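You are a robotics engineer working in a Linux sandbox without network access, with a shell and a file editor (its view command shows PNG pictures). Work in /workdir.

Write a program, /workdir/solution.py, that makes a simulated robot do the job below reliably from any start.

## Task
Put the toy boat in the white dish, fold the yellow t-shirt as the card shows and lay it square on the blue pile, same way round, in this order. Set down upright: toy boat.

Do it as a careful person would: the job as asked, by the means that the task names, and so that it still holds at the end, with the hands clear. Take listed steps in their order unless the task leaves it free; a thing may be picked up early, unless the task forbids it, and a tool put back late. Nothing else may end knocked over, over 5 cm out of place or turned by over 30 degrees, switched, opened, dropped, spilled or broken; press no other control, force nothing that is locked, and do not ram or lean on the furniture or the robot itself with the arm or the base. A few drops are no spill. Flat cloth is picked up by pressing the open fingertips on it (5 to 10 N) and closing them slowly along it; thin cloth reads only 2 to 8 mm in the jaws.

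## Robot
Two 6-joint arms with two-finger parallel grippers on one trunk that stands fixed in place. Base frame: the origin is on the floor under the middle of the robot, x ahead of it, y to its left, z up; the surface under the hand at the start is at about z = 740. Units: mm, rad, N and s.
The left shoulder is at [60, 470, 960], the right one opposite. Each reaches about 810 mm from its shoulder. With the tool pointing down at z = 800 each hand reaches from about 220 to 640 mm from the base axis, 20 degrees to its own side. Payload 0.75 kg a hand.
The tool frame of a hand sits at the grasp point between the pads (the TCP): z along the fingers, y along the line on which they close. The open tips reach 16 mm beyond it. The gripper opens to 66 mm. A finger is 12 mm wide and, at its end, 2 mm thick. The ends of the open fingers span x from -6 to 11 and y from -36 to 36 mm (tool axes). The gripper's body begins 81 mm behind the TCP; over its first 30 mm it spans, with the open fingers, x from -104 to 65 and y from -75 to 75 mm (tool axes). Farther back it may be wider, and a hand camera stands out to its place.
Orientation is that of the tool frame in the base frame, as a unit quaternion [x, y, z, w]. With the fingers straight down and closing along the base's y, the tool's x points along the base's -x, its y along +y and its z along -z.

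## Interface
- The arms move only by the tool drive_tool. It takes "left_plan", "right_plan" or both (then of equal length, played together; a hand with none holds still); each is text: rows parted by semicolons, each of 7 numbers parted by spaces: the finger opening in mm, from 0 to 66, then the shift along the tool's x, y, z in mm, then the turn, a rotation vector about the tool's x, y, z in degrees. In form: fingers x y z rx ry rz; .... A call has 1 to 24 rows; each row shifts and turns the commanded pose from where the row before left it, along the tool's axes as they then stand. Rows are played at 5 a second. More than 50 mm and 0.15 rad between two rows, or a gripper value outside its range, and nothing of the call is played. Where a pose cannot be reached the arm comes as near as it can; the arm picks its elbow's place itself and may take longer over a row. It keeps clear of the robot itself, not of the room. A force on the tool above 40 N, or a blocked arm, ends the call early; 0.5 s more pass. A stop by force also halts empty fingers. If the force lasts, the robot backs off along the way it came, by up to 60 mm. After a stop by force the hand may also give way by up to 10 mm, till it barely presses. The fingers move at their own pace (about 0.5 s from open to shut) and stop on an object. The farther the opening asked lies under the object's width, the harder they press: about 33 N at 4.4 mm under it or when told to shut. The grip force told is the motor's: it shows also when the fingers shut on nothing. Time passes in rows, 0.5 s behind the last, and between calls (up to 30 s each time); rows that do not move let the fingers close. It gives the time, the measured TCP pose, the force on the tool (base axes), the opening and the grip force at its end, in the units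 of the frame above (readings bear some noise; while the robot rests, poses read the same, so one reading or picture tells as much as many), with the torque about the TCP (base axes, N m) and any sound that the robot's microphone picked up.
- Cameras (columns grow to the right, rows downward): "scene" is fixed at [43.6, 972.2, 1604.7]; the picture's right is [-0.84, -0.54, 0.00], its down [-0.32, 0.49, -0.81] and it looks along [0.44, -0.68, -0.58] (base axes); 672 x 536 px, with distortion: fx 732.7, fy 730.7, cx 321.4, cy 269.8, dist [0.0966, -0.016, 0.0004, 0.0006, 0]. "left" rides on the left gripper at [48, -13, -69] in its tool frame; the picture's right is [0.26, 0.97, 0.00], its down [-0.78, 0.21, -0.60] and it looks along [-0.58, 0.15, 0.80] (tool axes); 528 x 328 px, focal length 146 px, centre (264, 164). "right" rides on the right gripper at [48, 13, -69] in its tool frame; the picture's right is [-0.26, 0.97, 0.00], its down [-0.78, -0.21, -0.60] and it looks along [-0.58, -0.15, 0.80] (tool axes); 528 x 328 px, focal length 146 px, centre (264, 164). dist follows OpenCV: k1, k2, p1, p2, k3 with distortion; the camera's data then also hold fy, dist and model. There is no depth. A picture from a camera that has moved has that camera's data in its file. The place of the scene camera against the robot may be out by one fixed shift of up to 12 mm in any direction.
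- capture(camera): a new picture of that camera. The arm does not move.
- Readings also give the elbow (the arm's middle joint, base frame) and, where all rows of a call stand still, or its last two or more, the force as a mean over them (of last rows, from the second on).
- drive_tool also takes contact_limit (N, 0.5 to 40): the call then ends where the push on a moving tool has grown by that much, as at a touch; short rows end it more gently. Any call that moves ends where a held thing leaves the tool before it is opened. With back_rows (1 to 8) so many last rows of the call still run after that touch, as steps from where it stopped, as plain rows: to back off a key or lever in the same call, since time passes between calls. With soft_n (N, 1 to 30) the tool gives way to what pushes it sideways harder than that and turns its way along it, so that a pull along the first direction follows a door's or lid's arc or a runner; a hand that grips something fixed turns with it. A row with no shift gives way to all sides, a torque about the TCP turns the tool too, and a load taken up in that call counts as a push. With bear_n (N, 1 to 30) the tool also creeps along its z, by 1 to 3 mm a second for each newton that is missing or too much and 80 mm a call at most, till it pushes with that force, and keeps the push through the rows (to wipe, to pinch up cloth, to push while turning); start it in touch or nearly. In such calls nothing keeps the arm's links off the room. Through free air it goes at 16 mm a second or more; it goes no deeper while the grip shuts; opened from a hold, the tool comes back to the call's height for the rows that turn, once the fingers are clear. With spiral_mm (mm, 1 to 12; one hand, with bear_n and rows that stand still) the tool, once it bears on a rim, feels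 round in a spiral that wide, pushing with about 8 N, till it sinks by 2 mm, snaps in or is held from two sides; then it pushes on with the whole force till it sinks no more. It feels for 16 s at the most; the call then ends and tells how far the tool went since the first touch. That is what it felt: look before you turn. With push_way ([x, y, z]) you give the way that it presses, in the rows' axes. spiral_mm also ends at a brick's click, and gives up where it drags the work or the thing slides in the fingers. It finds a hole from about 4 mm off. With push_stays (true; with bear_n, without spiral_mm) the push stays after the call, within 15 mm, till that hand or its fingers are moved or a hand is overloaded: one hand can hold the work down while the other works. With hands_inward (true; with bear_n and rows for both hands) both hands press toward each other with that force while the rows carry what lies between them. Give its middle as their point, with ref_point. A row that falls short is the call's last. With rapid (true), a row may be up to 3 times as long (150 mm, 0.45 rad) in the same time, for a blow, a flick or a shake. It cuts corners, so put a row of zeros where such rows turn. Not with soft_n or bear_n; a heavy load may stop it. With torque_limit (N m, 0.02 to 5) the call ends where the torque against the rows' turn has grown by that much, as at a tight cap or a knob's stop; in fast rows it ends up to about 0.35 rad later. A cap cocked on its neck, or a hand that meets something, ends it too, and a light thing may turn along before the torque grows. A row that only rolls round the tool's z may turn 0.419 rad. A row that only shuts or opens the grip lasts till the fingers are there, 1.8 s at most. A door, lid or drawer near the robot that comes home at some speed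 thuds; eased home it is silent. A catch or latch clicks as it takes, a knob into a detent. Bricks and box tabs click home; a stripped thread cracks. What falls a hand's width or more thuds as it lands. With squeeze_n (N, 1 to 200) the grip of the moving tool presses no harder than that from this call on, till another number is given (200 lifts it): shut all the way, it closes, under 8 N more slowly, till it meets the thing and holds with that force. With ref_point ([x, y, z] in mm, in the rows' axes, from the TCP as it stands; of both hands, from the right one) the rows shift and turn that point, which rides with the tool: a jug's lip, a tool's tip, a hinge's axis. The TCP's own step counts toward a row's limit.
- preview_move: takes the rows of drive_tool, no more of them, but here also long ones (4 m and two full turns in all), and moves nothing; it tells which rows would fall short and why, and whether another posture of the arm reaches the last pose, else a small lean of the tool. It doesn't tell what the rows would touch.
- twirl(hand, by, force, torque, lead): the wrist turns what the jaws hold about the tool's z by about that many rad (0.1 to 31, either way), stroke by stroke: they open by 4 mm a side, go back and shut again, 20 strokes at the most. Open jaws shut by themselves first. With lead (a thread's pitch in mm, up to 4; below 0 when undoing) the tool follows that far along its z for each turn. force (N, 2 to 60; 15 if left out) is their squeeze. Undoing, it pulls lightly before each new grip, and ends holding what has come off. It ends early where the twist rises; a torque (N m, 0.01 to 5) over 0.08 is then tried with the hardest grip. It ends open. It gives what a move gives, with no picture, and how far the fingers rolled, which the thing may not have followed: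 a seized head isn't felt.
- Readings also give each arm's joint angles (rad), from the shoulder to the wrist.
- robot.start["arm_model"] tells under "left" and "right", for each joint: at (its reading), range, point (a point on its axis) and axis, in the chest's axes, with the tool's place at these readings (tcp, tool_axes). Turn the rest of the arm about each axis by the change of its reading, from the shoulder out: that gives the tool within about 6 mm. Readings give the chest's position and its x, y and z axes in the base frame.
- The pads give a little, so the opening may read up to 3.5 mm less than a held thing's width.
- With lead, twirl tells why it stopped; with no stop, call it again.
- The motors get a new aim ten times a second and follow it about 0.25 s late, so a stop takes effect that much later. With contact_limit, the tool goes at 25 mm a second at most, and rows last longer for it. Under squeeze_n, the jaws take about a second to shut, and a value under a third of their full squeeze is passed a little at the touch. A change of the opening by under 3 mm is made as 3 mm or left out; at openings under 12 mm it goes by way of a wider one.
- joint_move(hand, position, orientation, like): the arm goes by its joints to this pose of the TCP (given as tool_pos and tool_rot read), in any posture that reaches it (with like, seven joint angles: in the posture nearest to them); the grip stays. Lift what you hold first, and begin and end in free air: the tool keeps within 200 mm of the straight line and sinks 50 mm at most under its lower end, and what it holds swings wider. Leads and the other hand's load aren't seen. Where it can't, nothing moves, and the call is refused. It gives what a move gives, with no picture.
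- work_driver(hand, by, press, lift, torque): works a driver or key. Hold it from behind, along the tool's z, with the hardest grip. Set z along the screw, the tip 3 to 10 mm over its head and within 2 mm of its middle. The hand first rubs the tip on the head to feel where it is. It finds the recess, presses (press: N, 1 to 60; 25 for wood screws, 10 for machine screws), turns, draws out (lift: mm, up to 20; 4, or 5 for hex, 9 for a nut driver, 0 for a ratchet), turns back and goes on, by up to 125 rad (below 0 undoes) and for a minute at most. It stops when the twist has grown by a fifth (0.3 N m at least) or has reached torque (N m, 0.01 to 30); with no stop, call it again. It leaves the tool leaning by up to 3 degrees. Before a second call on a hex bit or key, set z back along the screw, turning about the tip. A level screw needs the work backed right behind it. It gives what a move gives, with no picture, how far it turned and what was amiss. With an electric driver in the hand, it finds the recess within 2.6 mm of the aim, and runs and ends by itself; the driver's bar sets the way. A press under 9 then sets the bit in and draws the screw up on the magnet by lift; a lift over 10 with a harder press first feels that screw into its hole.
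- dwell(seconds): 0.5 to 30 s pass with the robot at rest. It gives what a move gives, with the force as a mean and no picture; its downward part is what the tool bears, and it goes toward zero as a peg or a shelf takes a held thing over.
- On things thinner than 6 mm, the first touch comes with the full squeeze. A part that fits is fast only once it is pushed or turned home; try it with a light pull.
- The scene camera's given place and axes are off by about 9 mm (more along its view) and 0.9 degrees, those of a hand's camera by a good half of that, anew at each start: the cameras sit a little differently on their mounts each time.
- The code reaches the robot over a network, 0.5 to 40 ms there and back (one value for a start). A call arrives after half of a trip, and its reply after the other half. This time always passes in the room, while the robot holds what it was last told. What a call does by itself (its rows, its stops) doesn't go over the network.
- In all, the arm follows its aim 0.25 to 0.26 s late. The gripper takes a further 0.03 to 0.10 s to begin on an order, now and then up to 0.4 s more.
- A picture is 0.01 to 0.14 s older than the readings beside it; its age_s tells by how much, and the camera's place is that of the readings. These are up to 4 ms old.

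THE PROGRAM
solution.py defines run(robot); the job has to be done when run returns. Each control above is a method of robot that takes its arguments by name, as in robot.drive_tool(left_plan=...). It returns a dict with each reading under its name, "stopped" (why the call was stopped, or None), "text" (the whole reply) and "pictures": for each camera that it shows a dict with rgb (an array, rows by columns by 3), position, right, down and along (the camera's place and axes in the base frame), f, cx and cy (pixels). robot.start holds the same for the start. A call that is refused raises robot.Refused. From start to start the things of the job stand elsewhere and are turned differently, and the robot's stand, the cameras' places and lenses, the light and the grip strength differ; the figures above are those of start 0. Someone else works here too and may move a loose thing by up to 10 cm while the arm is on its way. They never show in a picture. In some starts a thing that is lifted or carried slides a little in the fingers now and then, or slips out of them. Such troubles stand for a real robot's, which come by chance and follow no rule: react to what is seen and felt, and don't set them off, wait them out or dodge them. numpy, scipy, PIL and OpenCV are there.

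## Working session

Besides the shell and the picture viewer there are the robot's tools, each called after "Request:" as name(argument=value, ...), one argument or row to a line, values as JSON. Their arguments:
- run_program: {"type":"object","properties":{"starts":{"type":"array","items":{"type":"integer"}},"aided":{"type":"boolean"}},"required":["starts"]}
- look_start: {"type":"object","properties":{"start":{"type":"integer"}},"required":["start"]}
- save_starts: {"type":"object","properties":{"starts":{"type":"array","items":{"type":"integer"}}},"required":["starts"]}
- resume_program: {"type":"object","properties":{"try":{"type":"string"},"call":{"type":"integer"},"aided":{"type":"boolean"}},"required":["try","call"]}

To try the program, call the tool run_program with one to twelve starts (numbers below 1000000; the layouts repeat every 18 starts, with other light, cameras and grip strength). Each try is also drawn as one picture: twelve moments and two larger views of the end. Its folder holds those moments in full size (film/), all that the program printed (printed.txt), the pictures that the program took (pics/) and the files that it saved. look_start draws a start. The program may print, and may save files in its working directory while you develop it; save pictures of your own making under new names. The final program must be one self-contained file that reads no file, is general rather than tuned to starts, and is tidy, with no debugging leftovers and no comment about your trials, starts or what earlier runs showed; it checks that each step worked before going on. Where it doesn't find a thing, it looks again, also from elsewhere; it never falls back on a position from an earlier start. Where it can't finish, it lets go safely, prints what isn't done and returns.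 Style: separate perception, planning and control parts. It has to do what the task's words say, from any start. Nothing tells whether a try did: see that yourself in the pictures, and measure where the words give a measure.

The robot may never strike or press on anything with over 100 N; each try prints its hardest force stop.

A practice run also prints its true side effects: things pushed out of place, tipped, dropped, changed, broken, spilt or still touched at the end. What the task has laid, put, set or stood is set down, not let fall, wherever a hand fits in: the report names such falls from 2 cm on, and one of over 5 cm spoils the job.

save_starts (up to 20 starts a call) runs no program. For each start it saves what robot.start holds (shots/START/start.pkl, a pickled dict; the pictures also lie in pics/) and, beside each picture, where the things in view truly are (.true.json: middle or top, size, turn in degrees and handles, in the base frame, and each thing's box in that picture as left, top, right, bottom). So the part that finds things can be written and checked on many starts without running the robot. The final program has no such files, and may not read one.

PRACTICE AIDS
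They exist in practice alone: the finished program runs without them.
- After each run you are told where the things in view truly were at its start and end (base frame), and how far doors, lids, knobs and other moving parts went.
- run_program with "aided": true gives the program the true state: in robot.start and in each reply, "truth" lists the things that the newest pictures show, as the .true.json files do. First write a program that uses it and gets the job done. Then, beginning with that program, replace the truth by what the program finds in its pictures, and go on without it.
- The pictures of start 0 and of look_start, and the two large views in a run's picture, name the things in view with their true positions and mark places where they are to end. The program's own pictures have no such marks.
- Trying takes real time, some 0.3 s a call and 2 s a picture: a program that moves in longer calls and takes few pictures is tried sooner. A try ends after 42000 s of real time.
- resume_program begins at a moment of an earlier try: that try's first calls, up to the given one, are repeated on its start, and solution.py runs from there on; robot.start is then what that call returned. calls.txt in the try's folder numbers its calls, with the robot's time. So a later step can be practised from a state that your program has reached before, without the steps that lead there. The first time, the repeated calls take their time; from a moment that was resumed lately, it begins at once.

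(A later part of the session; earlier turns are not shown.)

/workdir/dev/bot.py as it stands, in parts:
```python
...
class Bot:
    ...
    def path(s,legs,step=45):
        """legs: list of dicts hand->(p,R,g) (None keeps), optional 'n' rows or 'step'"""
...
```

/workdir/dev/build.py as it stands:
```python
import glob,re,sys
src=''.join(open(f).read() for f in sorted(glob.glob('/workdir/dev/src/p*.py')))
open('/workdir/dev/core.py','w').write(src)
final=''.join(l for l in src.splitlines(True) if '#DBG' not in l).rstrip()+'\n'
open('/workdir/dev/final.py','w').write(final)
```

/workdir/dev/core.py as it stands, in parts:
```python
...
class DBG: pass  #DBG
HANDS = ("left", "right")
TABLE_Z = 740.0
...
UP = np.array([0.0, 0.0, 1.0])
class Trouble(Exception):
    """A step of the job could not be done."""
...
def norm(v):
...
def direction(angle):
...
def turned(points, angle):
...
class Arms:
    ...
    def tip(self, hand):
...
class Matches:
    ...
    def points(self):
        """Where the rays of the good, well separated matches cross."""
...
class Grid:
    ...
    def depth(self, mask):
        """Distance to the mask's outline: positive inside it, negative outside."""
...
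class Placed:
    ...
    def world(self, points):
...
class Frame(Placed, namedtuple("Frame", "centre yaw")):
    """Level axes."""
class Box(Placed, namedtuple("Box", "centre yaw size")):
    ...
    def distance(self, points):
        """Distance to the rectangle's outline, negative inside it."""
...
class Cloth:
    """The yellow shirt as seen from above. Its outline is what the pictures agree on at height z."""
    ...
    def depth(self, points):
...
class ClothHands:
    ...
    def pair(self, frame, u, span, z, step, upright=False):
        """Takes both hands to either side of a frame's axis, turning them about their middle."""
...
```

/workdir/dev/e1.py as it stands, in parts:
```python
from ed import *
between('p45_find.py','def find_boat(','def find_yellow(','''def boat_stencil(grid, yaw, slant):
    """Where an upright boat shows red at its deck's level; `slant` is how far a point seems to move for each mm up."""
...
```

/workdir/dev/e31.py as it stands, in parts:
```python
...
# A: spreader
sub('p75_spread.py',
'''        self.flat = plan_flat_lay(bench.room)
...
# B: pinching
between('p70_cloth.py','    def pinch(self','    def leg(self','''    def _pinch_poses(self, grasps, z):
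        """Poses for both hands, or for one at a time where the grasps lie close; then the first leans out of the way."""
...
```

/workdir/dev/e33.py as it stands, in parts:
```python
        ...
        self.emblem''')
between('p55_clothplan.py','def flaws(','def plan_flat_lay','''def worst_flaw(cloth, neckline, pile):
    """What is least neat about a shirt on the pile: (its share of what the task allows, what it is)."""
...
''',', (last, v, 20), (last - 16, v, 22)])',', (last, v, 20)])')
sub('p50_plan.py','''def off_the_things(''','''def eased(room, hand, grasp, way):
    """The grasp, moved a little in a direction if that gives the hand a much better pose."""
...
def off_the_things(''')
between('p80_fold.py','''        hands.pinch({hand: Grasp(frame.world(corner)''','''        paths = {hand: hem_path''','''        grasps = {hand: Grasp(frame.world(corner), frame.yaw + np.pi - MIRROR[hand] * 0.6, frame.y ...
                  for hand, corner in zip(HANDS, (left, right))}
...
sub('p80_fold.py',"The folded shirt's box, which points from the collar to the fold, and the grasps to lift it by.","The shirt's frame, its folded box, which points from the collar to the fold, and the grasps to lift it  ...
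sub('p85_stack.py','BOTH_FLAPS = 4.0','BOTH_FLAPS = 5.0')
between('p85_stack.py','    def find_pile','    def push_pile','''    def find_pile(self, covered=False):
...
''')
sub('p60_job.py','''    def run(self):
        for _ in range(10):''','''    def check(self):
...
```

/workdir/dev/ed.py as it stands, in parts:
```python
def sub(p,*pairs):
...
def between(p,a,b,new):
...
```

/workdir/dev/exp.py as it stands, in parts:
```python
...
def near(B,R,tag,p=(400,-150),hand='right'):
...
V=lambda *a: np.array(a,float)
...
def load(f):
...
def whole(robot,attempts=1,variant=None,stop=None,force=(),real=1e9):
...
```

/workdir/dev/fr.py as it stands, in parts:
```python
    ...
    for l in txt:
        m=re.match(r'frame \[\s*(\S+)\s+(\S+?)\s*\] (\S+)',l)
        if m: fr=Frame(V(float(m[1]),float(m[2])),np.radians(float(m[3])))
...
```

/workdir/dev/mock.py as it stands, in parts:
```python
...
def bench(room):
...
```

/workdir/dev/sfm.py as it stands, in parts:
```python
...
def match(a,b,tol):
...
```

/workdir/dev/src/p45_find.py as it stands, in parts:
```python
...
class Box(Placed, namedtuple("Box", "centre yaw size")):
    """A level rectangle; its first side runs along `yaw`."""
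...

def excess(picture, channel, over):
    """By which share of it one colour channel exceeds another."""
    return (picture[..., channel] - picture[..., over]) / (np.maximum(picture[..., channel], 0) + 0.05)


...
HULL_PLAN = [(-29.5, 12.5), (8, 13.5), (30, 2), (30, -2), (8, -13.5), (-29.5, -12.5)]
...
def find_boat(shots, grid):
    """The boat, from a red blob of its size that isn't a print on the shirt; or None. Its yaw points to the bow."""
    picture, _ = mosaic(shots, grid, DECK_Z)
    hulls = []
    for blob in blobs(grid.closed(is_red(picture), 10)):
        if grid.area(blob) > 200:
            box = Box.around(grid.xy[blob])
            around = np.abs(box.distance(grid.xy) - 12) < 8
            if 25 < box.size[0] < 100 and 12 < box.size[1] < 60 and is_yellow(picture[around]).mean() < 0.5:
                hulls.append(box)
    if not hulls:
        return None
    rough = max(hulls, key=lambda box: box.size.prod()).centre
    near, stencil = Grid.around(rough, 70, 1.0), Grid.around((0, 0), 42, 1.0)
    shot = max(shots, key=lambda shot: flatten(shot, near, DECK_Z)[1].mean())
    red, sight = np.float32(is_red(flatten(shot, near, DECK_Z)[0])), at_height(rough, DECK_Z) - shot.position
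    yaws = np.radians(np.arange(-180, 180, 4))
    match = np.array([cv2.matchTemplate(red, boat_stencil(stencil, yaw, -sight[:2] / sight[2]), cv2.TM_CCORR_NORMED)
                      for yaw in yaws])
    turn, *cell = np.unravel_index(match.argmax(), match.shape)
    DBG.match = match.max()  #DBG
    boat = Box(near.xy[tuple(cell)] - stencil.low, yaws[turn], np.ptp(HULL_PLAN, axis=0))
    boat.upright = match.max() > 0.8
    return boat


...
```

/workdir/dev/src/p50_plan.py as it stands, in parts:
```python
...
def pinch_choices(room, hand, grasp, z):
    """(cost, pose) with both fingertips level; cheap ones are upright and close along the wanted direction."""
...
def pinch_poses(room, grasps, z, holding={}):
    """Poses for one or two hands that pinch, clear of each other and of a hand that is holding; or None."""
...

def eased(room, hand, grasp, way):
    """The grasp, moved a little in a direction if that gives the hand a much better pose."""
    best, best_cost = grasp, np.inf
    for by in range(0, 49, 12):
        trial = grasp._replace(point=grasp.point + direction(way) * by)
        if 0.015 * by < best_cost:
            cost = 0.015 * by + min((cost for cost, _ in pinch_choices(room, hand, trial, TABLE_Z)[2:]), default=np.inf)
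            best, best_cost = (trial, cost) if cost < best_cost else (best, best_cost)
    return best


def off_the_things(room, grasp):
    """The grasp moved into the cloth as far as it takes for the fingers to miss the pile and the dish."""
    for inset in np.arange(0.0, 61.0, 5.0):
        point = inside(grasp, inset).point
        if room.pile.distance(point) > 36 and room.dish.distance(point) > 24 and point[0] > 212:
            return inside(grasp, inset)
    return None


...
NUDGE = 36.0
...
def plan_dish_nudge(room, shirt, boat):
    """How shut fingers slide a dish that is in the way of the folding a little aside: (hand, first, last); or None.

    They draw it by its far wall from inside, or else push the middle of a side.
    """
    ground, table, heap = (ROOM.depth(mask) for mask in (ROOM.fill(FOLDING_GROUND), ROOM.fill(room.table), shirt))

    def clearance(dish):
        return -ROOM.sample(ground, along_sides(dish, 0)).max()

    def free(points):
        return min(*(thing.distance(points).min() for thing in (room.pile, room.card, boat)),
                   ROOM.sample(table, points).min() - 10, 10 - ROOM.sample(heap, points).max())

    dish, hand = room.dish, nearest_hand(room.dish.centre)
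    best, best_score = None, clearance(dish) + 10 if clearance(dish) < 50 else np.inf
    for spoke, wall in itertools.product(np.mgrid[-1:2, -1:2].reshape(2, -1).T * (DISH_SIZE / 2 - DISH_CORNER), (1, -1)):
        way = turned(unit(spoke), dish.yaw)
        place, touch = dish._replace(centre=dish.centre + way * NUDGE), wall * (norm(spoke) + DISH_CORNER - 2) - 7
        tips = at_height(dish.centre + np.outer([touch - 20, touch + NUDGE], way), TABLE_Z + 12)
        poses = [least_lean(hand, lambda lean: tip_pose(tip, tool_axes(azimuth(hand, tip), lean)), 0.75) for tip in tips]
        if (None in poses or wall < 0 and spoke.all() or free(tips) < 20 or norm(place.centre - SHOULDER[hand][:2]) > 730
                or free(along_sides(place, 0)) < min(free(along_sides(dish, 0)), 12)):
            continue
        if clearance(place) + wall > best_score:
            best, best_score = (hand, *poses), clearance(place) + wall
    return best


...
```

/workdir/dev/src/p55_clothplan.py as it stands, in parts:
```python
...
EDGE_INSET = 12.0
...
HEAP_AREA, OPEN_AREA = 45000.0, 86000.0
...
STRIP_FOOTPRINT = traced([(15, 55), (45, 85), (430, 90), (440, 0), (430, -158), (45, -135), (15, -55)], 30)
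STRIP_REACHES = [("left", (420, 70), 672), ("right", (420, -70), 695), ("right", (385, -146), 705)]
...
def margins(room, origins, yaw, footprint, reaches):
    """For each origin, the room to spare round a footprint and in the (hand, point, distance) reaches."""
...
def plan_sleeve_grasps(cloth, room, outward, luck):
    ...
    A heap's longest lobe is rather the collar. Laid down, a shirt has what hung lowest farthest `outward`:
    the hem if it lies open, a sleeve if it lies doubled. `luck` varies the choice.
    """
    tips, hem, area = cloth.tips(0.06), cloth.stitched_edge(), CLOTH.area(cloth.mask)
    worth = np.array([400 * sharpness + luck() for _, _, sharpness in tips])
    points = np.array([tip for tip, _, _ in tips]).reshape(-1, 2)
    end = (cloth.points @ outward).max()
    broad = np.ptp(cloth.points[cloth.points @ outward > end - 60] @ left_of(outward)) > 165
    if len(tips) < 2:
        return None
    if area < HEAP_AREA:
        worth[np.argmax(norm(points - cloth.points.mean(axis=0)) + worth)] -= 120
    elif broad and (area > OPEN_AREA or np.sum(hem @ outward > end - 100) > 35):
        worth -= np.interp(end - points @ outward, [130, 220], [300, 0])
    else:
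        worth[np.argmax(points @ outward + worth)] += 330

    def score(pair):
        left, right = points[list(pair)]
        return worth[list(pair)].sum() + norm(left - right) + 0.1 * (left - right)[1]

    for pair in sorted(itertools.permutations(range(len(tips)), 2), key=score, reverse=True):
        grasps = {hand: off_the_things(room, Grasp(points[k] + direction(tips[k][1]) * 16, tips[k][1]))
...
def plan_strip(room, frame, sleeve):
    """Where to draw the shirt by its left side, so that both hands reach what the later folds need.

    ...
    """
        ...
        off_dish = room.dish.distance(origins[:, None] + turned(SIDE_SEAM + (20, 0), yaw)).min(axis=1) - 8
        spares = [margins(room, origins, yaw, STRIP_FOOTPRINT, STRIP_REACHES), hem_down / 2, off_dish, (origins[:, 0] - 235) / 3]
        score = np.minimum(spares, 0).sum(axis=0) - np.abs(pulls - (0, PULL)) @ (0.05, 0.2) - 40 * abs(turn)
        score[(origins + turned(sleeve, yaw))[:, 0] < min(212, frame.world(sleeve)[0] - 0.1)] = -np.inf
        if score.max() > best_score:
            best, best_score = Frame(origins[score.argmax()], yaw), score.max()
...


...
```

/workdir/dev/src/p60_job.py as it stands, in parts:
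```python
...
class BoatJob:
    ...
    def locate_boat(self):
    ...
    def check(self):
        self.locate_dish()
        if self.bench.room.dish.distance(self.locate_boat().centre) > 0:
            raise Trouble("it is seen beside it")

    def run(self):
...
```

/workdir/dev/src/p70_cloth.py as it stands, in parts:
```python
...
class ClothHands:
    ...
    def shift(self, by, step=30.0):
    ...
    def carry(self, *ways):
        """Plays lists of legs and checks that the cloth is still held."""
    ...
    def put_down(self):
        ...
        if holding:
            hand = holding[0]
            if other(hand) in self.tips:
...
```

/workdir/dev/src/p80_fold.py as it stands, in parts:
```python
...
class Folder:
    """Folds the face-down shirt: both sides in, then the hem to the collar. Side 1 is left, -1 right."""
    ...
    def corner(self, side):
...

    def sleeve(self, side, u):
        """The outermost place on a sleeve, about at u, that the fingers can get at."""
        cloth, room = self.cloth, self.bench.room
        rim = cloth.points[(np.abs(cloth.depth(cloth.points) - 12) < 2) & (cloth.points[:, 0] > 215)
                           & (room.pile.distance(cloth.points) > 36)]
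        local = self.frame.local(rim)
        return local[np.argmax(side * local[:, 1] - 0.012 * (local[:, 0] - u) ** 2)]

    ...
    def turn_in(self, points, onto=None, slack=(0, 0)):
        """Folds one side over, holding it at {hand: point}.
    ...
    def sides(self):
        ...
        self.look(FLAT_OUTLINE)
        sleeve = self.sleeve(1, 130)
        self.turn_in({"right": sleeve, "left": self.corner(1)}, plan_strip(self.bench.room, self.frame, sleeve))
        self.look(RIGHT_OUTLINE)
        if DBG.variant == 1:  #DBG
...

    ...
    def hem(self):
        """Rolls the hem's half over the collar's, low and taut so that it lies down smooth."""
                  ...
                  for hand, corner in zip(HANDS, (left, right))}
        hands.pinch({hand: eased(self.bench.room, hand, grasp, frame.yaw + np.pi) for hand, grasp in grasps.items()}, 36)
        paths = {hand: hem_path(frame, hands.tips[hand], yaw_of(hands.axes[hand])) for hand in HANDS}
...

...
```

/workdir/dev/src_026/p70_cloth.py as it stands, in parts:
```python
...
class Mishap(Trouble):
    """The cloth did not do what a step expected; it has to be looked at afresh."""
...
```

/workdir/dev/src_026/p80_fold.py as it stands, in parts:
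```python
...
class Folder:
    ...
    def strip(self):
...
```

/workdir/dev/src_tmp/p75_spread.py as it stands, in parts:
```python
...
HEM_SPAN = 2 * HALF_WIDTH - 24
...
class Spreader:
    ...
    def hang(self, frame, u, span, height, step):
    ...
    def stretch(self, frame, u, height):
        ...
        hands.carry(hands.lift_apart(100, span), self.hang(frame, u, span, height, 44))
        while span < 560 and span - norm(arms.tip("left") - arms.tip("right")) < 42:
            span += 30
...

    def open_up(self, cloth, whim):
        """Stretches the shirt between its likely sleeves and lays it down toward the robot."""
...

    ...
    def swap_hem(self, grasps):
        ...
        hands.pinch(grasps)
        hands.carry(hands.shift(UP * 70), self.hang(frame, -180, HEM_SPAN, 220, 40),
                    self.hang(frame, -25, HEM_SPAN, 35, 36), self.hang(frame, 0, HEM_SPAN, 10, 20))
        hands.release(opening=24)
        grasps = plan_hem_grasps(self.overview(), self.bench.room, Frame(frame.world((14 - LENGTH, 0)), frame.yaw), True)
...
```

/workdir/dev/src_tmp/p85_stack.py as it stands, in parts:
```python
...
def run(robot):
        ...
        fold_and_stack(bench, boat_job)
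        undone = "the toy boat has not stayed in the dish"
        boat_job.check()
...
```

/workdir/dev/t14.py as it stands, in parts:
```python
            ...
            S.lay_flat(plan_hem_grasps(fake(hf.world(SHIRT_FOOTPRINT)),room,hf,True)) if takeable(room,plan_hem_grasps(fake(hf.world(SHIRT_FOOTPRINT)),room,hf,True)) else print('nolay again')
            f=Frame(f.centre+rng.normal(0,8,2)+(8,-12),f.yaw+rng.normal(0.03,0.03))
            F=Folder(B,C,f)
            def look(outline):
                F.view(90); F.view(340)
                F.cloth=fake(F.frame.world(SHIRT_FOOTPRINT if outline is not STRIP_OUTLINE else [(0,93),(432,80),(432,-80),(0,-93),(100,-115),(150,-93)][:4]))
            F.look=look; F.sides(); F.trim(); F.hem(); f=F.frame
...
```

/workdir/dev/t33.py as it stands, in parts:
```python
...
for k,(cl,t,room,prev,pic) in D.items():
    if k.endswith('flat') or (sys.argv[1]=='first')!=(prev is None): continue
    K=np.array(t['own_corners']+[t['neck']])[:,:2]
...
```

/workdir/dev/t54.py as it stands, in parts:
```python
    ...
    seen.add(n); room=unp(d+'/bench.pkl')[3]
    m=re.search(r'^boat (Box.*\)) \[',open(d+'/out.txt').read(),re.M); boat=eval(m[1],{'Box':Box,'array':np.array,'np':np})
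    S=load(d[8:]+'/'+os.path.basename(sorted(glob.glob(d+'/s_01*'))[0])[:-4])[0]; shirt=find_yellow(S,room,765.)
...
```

View /tmp/m.png

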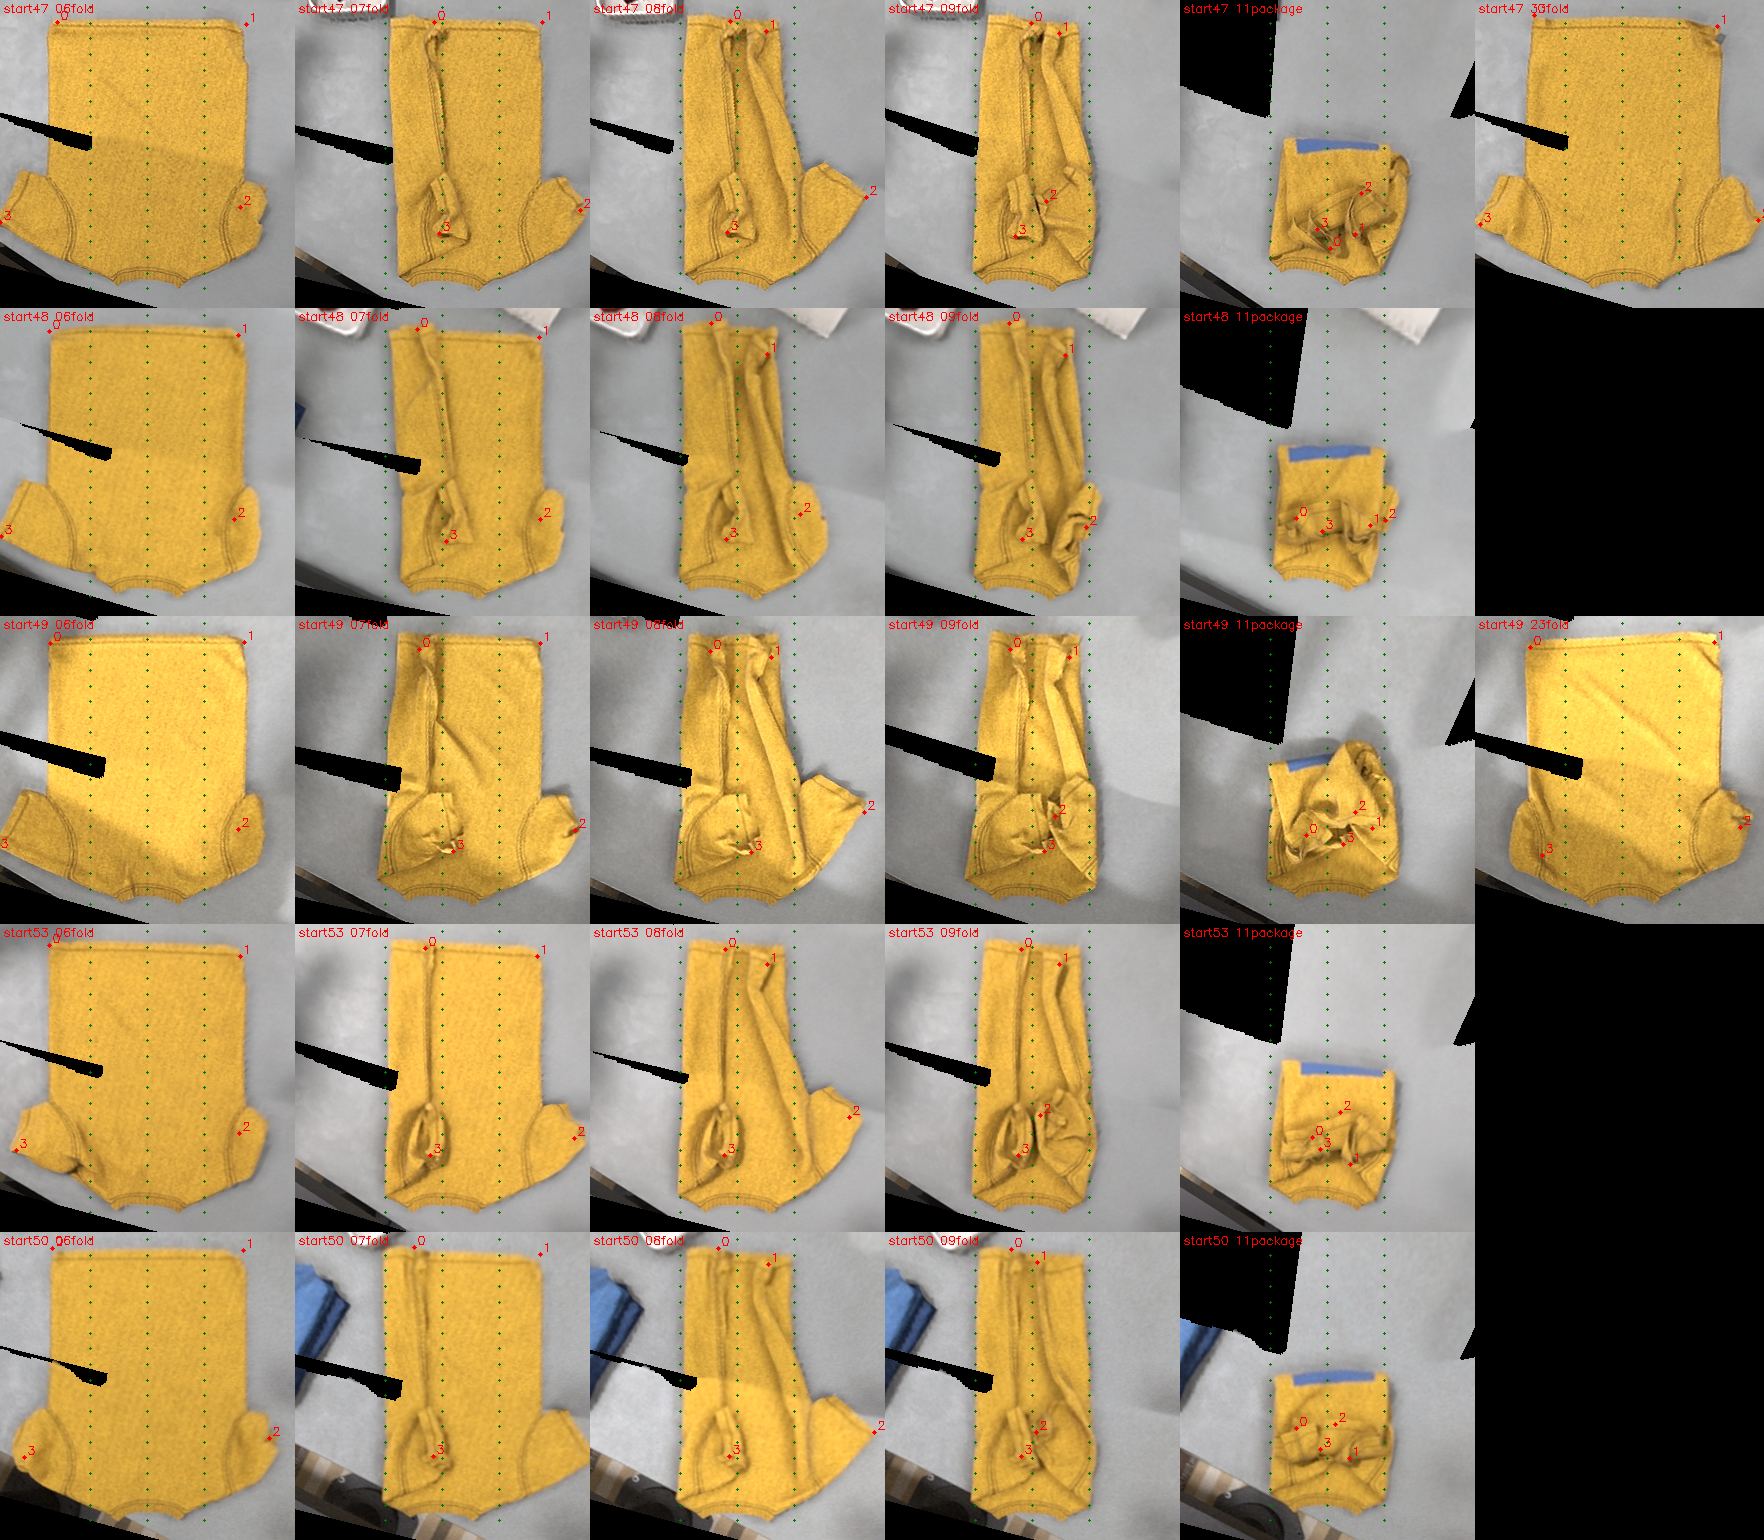

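```bash
cd /workdir/dev; cat > /tmp/e2.py <<'EOF'
import sys; sys.path.insert(0,'/workdir/dev')
from ed import *
sub('p55_clothplan.py','''        spares = [margins(room, origins, yaw, STRIP_FOOTPRINT, STRIP_REACHES), hem_down / 2, off_dish, (origins[:, 0] - 235) / 3]
''','''        off_trunk = [(origins[:, 0] - 235) / 3, (origins[:, 0] + turned(sleeve, yaw)[0] - 212) / 1.5]
        spares = [margins(room, origins, yaw, STRIP_FOOTPRINT, STRIP_REACHES), hem_down / 2, off_dish, *off_trunk]
''','''        score[(origins + turned(sleeve, yaw))[:, 0] < min(212, frame.world(sleeve)[0] - 0.1)] = -np.inf
''','')
sub('p80_fold.py','''    def sleeve(self, side, u):
        """The outermost place on a sleeve, about at u, that the fingers can get at."""
        cloth, room = self.cloth, self.bench.room
        rim = cloth.points[(np.abs(cloth.depth(cloth.points) - 12) < 2) & (cloth.points[:, 0] > 215)
                           & (room.pile.distance(cloth.points) > 36)]
        local = self.frame.local(rim)
''','''    def sleeve(self, side, u, onto=None):
        """The outermost place on a sleeve, about at u, that the fingers can get at, and draw `onto` a new frame."""
        rim = self.cloth.points[np.abs(self.cloth.depth(self.cloth.points) - EDGE_INSET) < 2]
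        local = self.frame.local(rim[(rim[:, 0] > 215) & (self.bench.room.pile.distance(rim) > 36)])
        local = local[(onto or self.frame).world(local)[:, 0] > 210]
''','''        sleeve = self.sleeve(1, 130)
        self.turn_in({"right": sleeve, "left": self.corner(1)}, plan_strip(self.bench.room, self.frame, sleeve))
''','''        strip = plan_strip(self.bench.room, self.frame, self.sleeve(1, 130))
        self.turn_in({"right": self.sleeve(1, 130, strip), "left": self.corner(1)}, strip)
''','''hands.pinch({hand: eased(self.bench.room, hand, grasp, frame.yaw + np.pi) for hand, grasp in grasps.items()}, 36)''','''hands.pinch(eased(self.bench.room, grasps, frame.yaw + np.pi), 36)''')
between('p50_plan.py','def eased(','def off_the_things','''def eased(room, grasps, way):
    """The grasps, each moved a little in a direction if that gives the hands much better poses."""
    def option(hand, by):
        grasp = grasps[hand]._replace(point=grasps[hand].point + direction(way) * by)
        return 0.015 * by + min((cost for cost, _ in pinch_choices(room, hand, grasp, TABLE_Z)[2:]), default=np.inf), grasp

    pairs = itertools.product(*([option(hand, by) for by in range(0, 49, 12)] for hand in HANDS))
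    ranked = [{"left": left, "right": right} for (_, left), (_, right) in sorted(pairs, key=lambda pair: pair[0][0] + pair[1][0])]
    return next((pair for pair in ranked[:12] if pinch_poses(room, pair, TABLE_Z)), ranked[0])


''')
sub('p50_plan.py','[touch - 20, touch + NUDGE]','[touch - 20, touch + NUDGE + 6]')
EOF
python3 /tmp/e2.py && python3 build.py && cat > t51.py <<'EOF'
from mock import *
import glob,re
for d in sorted(glob.glob('/workdir/runs/03[01]_*')):
    fr=None
    for l in open(d+'/out.txt'):
        m=re.match(r'frame \[\s*(\S+)\s+(\S+?)\s*\] (\S+)',l)
        if m: fr=Frame(V(float(m[1]),float(m[2])),np.radians(float(m[3])))
        m=re.match(r'\[.*?\] (\d\dfold) ',l)
        if m: tag=m[1]
        if l.startswith('hem ['):
            S,t,room=load(d.split('/')[-1]+'/s_'+tag)
            R,B,C=bench(room); DBG.R=R; R.truth={}
            F=Folder(B,C,fr); F.cloth=Cloth(S,room,750.); o=io.StringIO(); t0=time.time()
            p=C.pinch; got=[]
            def pinch(g,*a): got.append([fr.local(x.point) for x in g.values()]); p(g,*a)
            C.pinch=pinch
            with contextlib.redirect_stdout(o):
                try: F.hem(); e=''
                except Exception as x: e=repr(x)
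            print(d[-11:],tag,l.strip(),*got[0],o.getvalue().count('shut'),round(time.time()-t0,1),e)
EOF
python3 t51.py
```

```text
031_start36 09fold hem [417.3  53.6] [414.3 -48.8] [417.4  53.3] [402.3 -49. ] 1 0.2 
031_start36 32fold hem [412.6  56.2] [406.6 -69.8] [412.5  56.5] [406.6 -69.5] 1 0.3 
031_start37 10fold hem [416.2  51.3] [416.2 -69.8] [416.2  51.2] [404.1 -69.9] 1 0.2 
031_start38 09fold hem [412.7  51.2] [414.1 -58. ] [412.7  51.1] [402.1 -58.2] 1 0.2 
031_start38 28fold hem [415.1  53.7] [416.7 -64.6] [415.  54.] [404.7 -64.4] 1 0.2 
031_start41 09fold hem [418.3  51.3] [414.5 -59.2] [418.3  51.4] [414.5 -59. ] 1 0.2 
031_start43 09fold hem [416.5  55.9] [414.  -64.6] [416.6  55.8] [414.  -64.7] 1 0.2 
031_start47 09fold hem [418.6  50.6] [407.6 -71.1] [418.4  50.9] [407.7 -70.9] 1 0.2 
031_start47 36fold hem [424.4  60.5] [412.7 -65.5] [424.5  60.4] [412.7 -65.6] 1 0.2 
031_start48 09fold hem [420.1  59.6] [414.8 -61.2] [420.2  59.2] [402.8 -61.5] 1 0.3 
031_start49 09fold hem [416.6  48.6] [415.6 -72.4] [416.7  48.7] [415.6 -72.4] 1 0.2 
031_start49 26fold hem [409.8  58. ] [410. -68.] [409.8  57.8] [410.  -68.2] 1 0.2 
031_start50 09fold hem [416.5  62.3] [408.2 -65.7] [392.5  62.5] [408.2 -65.4] 1 0.3 
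031_start53 09fold hem [416.3  55.7] [408.9 -70.3] [416.3  56. ] [409. -70.] 1 0.3 
031_start57 13fold hem [405.8  47.7] [403.3 -60.9] [405.7  48. ] [379.3 -60.7] 1 0.5 
031_start58 09fold hem [399.6  55.1] [399.7 -48.1] [363.6  55.1] [363.6 -48.1] 1 0.5 
031_start58 30fold hem [411.5  51.1] [402.9 -50. ] [375.5  51.4] [355.  -49.7] 1 0.4 
```

```bash
cd /workdir/dev; cat t31.py; ls -la states.pkl; python3 t33.py later > /tmp/before.txt; cat > /tmp/e3.py <<'EOF'
import sys; sys.path.insert(0,'/workdir/dev')
from ed import *
sub('p55_clothplan.py','''    if len(tips) < 2:
        return None
    if area < HEAP_AREA:''','''    hem_ahead = np.sum(hem @ outward > end - 100)
    hem_aside = len(hem) >= 28 and hem_ahead < 0.7 * len(hem)
    if len(tips) < 2:
        return None
    if area < HEAP_AREA:''','''    elif broad and (area > OPEN_AREA or np.sum(hem @ outward > end - 100) > 35):''','''    elif broad and not hem_aside and (area > OPEN_AREA or hem_ahead > 35):''',
'''        worth[np.argmax(points @ outward + worth)] += 330''','''        from_hem = np.minimum(cKDTree(hem).query(points)[0], 250) if hem_aside else 0.0
        worth[np.argmax(points @ outward + worth + 0.5 * from_hem)] += 330''')
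EOF
python3 /tmp/e3.py && python3 build.py; python3 t33.py later > /tmp/after.txt; wc -l /tmp/after.txt; diff /tmp/before.txt /tmp/after.txt
```

```text
"""cache Cloth for all tips/hem states"""
from exp import *
import glob,re,ast
out=pickle.load(open('states.pkl','rb')) if os.path.exists('states.pkl') else {}
for d in sorted(glob.glob('../runs/02[89]_*')+glob.glob('../runs/0[3-9]*_*')):
    if not os.path.exists(d+'/out.txt'): continue
    prev=None; run=os.path.basename(d)
    for l in open(d+'/out.txt'):
        m=re.match(r'\[\d+ t=.*?\] (\d\d)?(tips|hem|flat|stretch) (\[\[.*?\]\]) (\[.*?\])(.*)',l)
        if l.startswith('Looking') or l.startswith('Folding'): prev='mishap'
        if not m: continue
        if m[2]=='stretch':
            tips=[np.array(x.split(),float) for x in re.findall(r'\[([^\],]*)\]',m[5])[:2]]; prev=norm(tips[0]-tips[1])
        elif not m[1]: prev='laid'
        else:
            key=f'{run}/s_{m[1]}{m[2]}'
            if key not in out:
                S,t,room=load(key); cl=Cloth(S,room,745.); pic=np.clip(mosaic(S,CLOTH,745.)[0]*170,0,255).astype(np.uint8); del cl.shots
                out[key]=(cl,t,room,prev,pic)
pickle.dump(out,open('states.pkl','wb')); print(len(out))
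-rw-r--r-- 1 agent agent 896340124 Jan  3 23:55 states.pkl
105 /tmp/after.txt
21c21
< 28s7 10ti 95 H44 N19 453 hem 164   
---
> 28s7 10ti 95 H11 S23 453 hem 164   
28,29c28,29
< 29s22 11h 70 N8 H23 496 hem 274  S 
< 29s22 12t 72 N4 H22 mis hem 275   
---
> 29s22 11h 70 S19 H12 496 hem 274  S 
> 29s22 12t 72 S19 H12 mis hem 275   
45c45
< 30s40 09t 114 H7 S63 lai hem 267 F  
---
> 30s40 09t 114 H7 H26 lai hem 267 F  
53,54c53,54
< 31s36 23h 111 S45 S8 347 hem 184  S 
< 31s36 24t 111 S45 S8 347 hem 184  S 
---
> 31s36 23h 111 N43 H19 347 hem 184  S 
> 31s36 24t 111 N43 H19 347 hem 184  S 
62c62
< 31s37 27t 108 H83 N42 lai hem 96   
---
> 31s37 27t 108 H35 S17 lai hem 96   
70c70
< 31s41 16t 105 S48 H31 394 hem 146   
---
> 31s41 16t 105 S68 S52 394 hem 146   
73,74c73,74
< 31s41 22t 90 H76 N13 424 hem 102   
< 31s41 24t 91 H87 N19 429 hem 119  S 
---
> 31s41 22t 90 H64 N13 424 hem 102   
> 31s41 24t 91 H87 S9 429 hem 119  S 
81,83c81,83
< 31s47 16t 65 N54 H64 427 hem 161  S 
< 31s47 18t 89 N54 H10 409 hem 224  S 
< 31s47 20t 98 N56 H4 420 hem 252  S 
---
> 31s47 16t 65 S14 H14 427 hem 161  S 
> 31s47 18t 89 S22 H10 409 hem 224  S 
> 31s47 20t 98 S22 H4 420 hem 252  S 
88,96c88,96
< 31s48 16h 105 N47 H41 394 hem 211  S 
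< 31s48 17t 105 N47 H41 394 hem 211  S 
< 31s48 19h 99 N50 H40 462 hem 209  S 
< 31s48 20t 99 N50 H40 462 hem 209  S 
< 31s48 22t 86 N32 H41 489 hem 200  S 
< 31s48 24t 88 N17 H40 481 hem 204  S 
< 31s48 26h 86 N6 H26 518 hem 209  S 
< 31s48 27t 86 N6 H26 518 hem 209  S 
< 31s48 29t 81 N16 H34 411 hem 118   
---
> 31s48 16h 105 S19 H41 394 hem 211  S 
> 31s48 17t 105 S19 H41 394 hem 211  S 
> 31s48 19h 99 S23 H40 462 hem 209  S 
> 31s48 20t 99 S23 H40 462 hem 209  S 
> 31s48 22t 86 S20 H41 489 hem 200  S 
> 31s48 24t 88 S19 H40 481 hem 204  S 
> 31s48 26h 86 S21 H41 518 hem 209  S 
> 31s48 27t 86 S21 H41 518 hem 209  S 
> 31s48 29t 81 S5 H35 411 hem 118   
104c104
< 31s58 18t 88 S22 S11 445 hem 236   
---
> 31s58 18t 88 H13 S11 445 hem 236   
```

```bash
cd /workdir/dev; sed -i "s/if k.endswith('flat') or/if (len(sys.argv)>2 and not re.search(sys.argv[2],k)) or k.endswith('flat') or/" t33.py; python3 t33.py later '^031.*tips' | wc -l
```

```text
49
```

View /tmp/m.png

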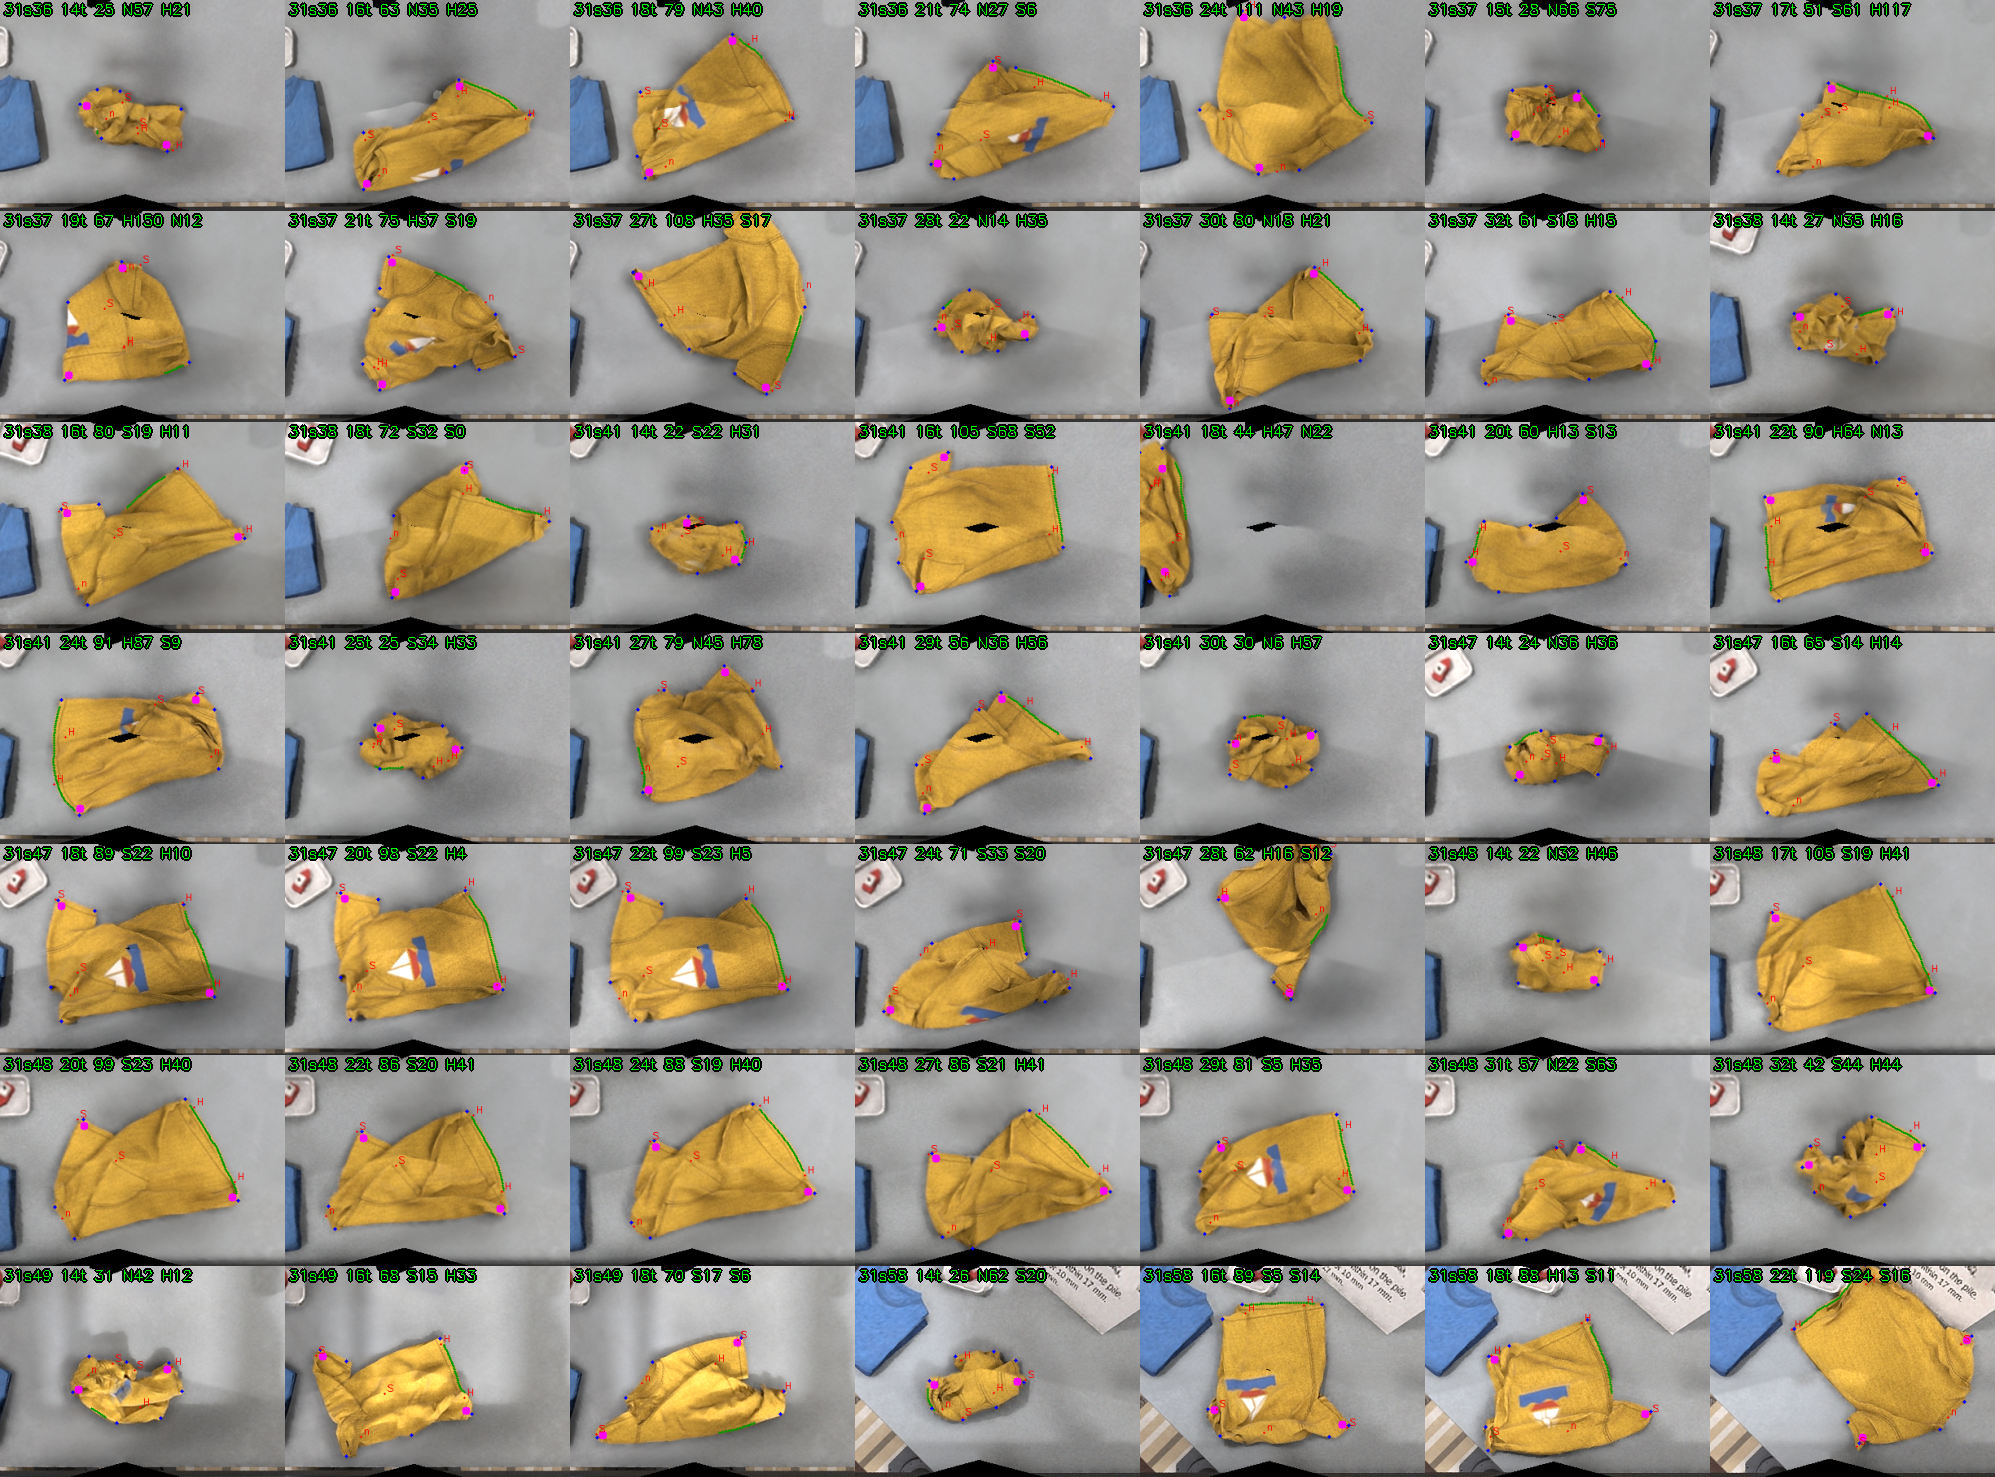

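```bash
cd /workdir/dev; grep -h -B1 -E "^\[.*\] stretch" ../runs/031*/out.txt | grep "^   stretch" | awk '{printf "%d/%d ", $2, $2-$3}'; echo; grep -h "^   stretch" ../runs/031_start4[137]/out.txt | awk '{printf "%d/%d ", $2, $2-$3}'; cat > /tmp/e4.py <<'EOF'
import sys; sys.path.insert(0,'/workdir/dev')
from ed import *
between('p75_spread.py','        while span < 560 and','    def open_up','''        for span in np.arange(span + 25, 600, 25):
            hands.carry(self.hang(frame, u, span, height, 30))
            apart = norm(arms.tip("left") - arms.tip("right"))
            print('   stretch %.0f %.0f' % (span, apart))  #DBG
            if span - apart > 26:
                return apart + 10
        raise Mishap("there is no cloth between the hands")

''')
sub('p75_spread.py','''        hands.carry(hands.shift(UP * 70), self.hang(frame, -180, HEM_SPAN, 220, 40),
                    self.hang(frame, -25, HEM_SPAN, 35, 36), self.hang(frame, 0, HEM_SPAN, 10, 20))
''','''        hands.carry(hands.shift(UP * 70), *(self.hang(frame, u, HEM_SPAN, height, step) for u, height, step
                                            in ((-180, 400, 40), (-180, 220, 40), (-25, 35, 36), (0, 10, 20))))
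''')
sub('p70_cloth.py','hand = holding[0]','hand = max(holding, key=arms.opening.get)')
sub('p45_find.py','''    boat = Box(near.xy[tuple(cell)] - stencil.low, yaws[turn], np.ptp(HULL_PLAN, axis=0))
    boat.upright = match.max() > 0.8
    return boat
''','''    hull_box = Box(near.xy[tuple(cell)] - stencil.low, yaws[turn], np.ptp(HULL_PLAN, axis=0))
    return UprightBoat(*hull_box) if match.max() > 0.75 else hull_box
''','''def excess(''','''class UprightBoat(Box):
    """The box of a boat whose deck and cabin show from above."""


def excess(''')
sub('p60_job.py','''        if self.bench.room.dish.distance(self.locate_boat().centre) > 0:
            raise Trouble("it is seen beside it")
''','''        boat = self.locate_boat()
        if self.bench.room.dish.distance(boat.centre) > 0:
            raise Trouble("it is seen beside it")
        if not isinstance(boat, UprightBoat):
            raise Trouble("it looks tipped over")
''')
sub('p85_stack.py','"the toy boat has not stayed in the dish"','"the toy boat does not stand in the dish"')
EOF
python3 /tmp/e4.py && python3 build.py; sed -i 's/+(8,-12),f.yaw+rng.normal(0.03,0.03)/+(14,-15),f.yaw+rng.normal(0.04,0.03)/; s/\[(0,93),(432,80),(432,-80),(0,-93)/[(0,93),(430,73),(430,-70),(0,-93)/' t14.py; python3 t14.py 0; python3 t14.py 1 | grep -v " off "
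```

```text
512/47 572/56 475/55 562/34 392/44 538/49 542/54 452/44 392/53 473/53 478/55 482/50 489/43 523/57 542/48 482/44 568/39 462/43 542/43 452/58 583/6 392/58 484/59 490/61 362/49 521/43 512/52 542/54 572/59 482/54 466/57 479/59 447/45 512/47 519/46 453/55 542/55 452/58 507/45 543/53 525/44 573/55 464/53 560/47 572/56 452/59 556/45 547/52 512/47 572/53 542/50 512/49 392/60 495/50 562/59 558/49 
302/10 332/14 362/12 392/13 422/11 452/13 482/19 512/30 542/43 302/11 332/8 362/10 392/24 422/39 452/58 403/4 433/8 463/8 493/8 523/7 553/10 583/6 302/20 332/33 362/38 392/58 364/7 394/14 424/28 454/41 484/59 400/13 430/26 460/40 490/61 373/9 403/22 433/39 302/24 332/40 362/49 371/3 401/5 431/5 461/13 491/27 521/43 355/10 385/12 415/18 445/19 475/33 302/11 332/8 362/7 392/10 422/16 452/24 482/37 512/52 302/10 332/12 362/11 392/13 422/12 452/17 482/24 512/39 542/54 302/14 332/13 362/12 392/11 422/14 452/11 482/16 512/30 542/41 572/59 302/6 332/9 362/13 392/13 422/23 452/39 482/54 346/13 376/17 406/27 436/41 466/57 389/12 419/27 449/41 479/59 387/14 417/27 447/45 392/11 422/13 452/21 482/33 512/47 399/11 429/13 459/16 489/30 519/46 303/8 333/11 363/18 393/29 423/40 453/55 0 [ 232.9 -229.2] 31 t 215 held 72 near 17 4.4  off 114
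1 [ 231.6 -224.6] 30 t 215 held 73 near 20 4.5  off 38
2 [ 231.1 -241.9] 30 t 193 held 74 near 15 3.8  off 0
3 [ 220.8 -262.8] 33 t 195 held 74 near 12 3.9  off 0
4 [ 195.1 -244.8] 29 t 195 held 74 near 18 4.4  off 0
5 [ 227.9 -228.3] 31 t 214 held 73 near 15 4.1  off 62
6 [ 234.3 -253.9] 33 t 193 held 72 near 15 3.6  off 0
7 [ 231.3 -234. ] 34 t 214 held 72 near 16 4.4  off 102
8 [ 225.7 -222.6] 31 t 219 held 73 near 21 4.4  off 162
9 [ 232.2 -238.6] 31 t 215 held 73 near 17 4.0  off 78
10 [ 230.1 -221.9] 30 t 214 held 71 near 15 4.0  off 82
11 [ 232.8 -239.3] 34 t 214 held 72 near 19 4.1  off 70
12 [ 223.2 -233.7] 33 t 193 held 73 near 20 4.0  off 0
13 [ 227.4 -229.4] 28 t 213 held 72 near 19 3.8  off 30
15 [ 234.  -234.7] 33 t 215 held 73 near 15 4.0  off 70
16 [ 210.1 -213.8] 29 t 215 held 73 near 19 4.1  off 70
17 [ 223.1 -218.7] 32 t 217 held 73 near 14 4.2  off 110
14 [ 229.5 -237.6] 31 t 192 held 72 near 25 3.6  off 0
```

```bash
cd /workdir/dev; sed -i 's/if span - apart > 26:/if span - apart > 32:/; s/return apart + 10/return apart + 6/' src/p75_spread.py; python3 build.py; rm -rf src_032; cp -r src src_032; cat > ../solution.py <<'EOF'
import sys; sys.path.insert(0,'/workdir/dev')
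from exp import *
def run(robot):
    core.ROUNDS=5; whole(robot,1,real=4500)
EOF
```

```text
(no output)
```

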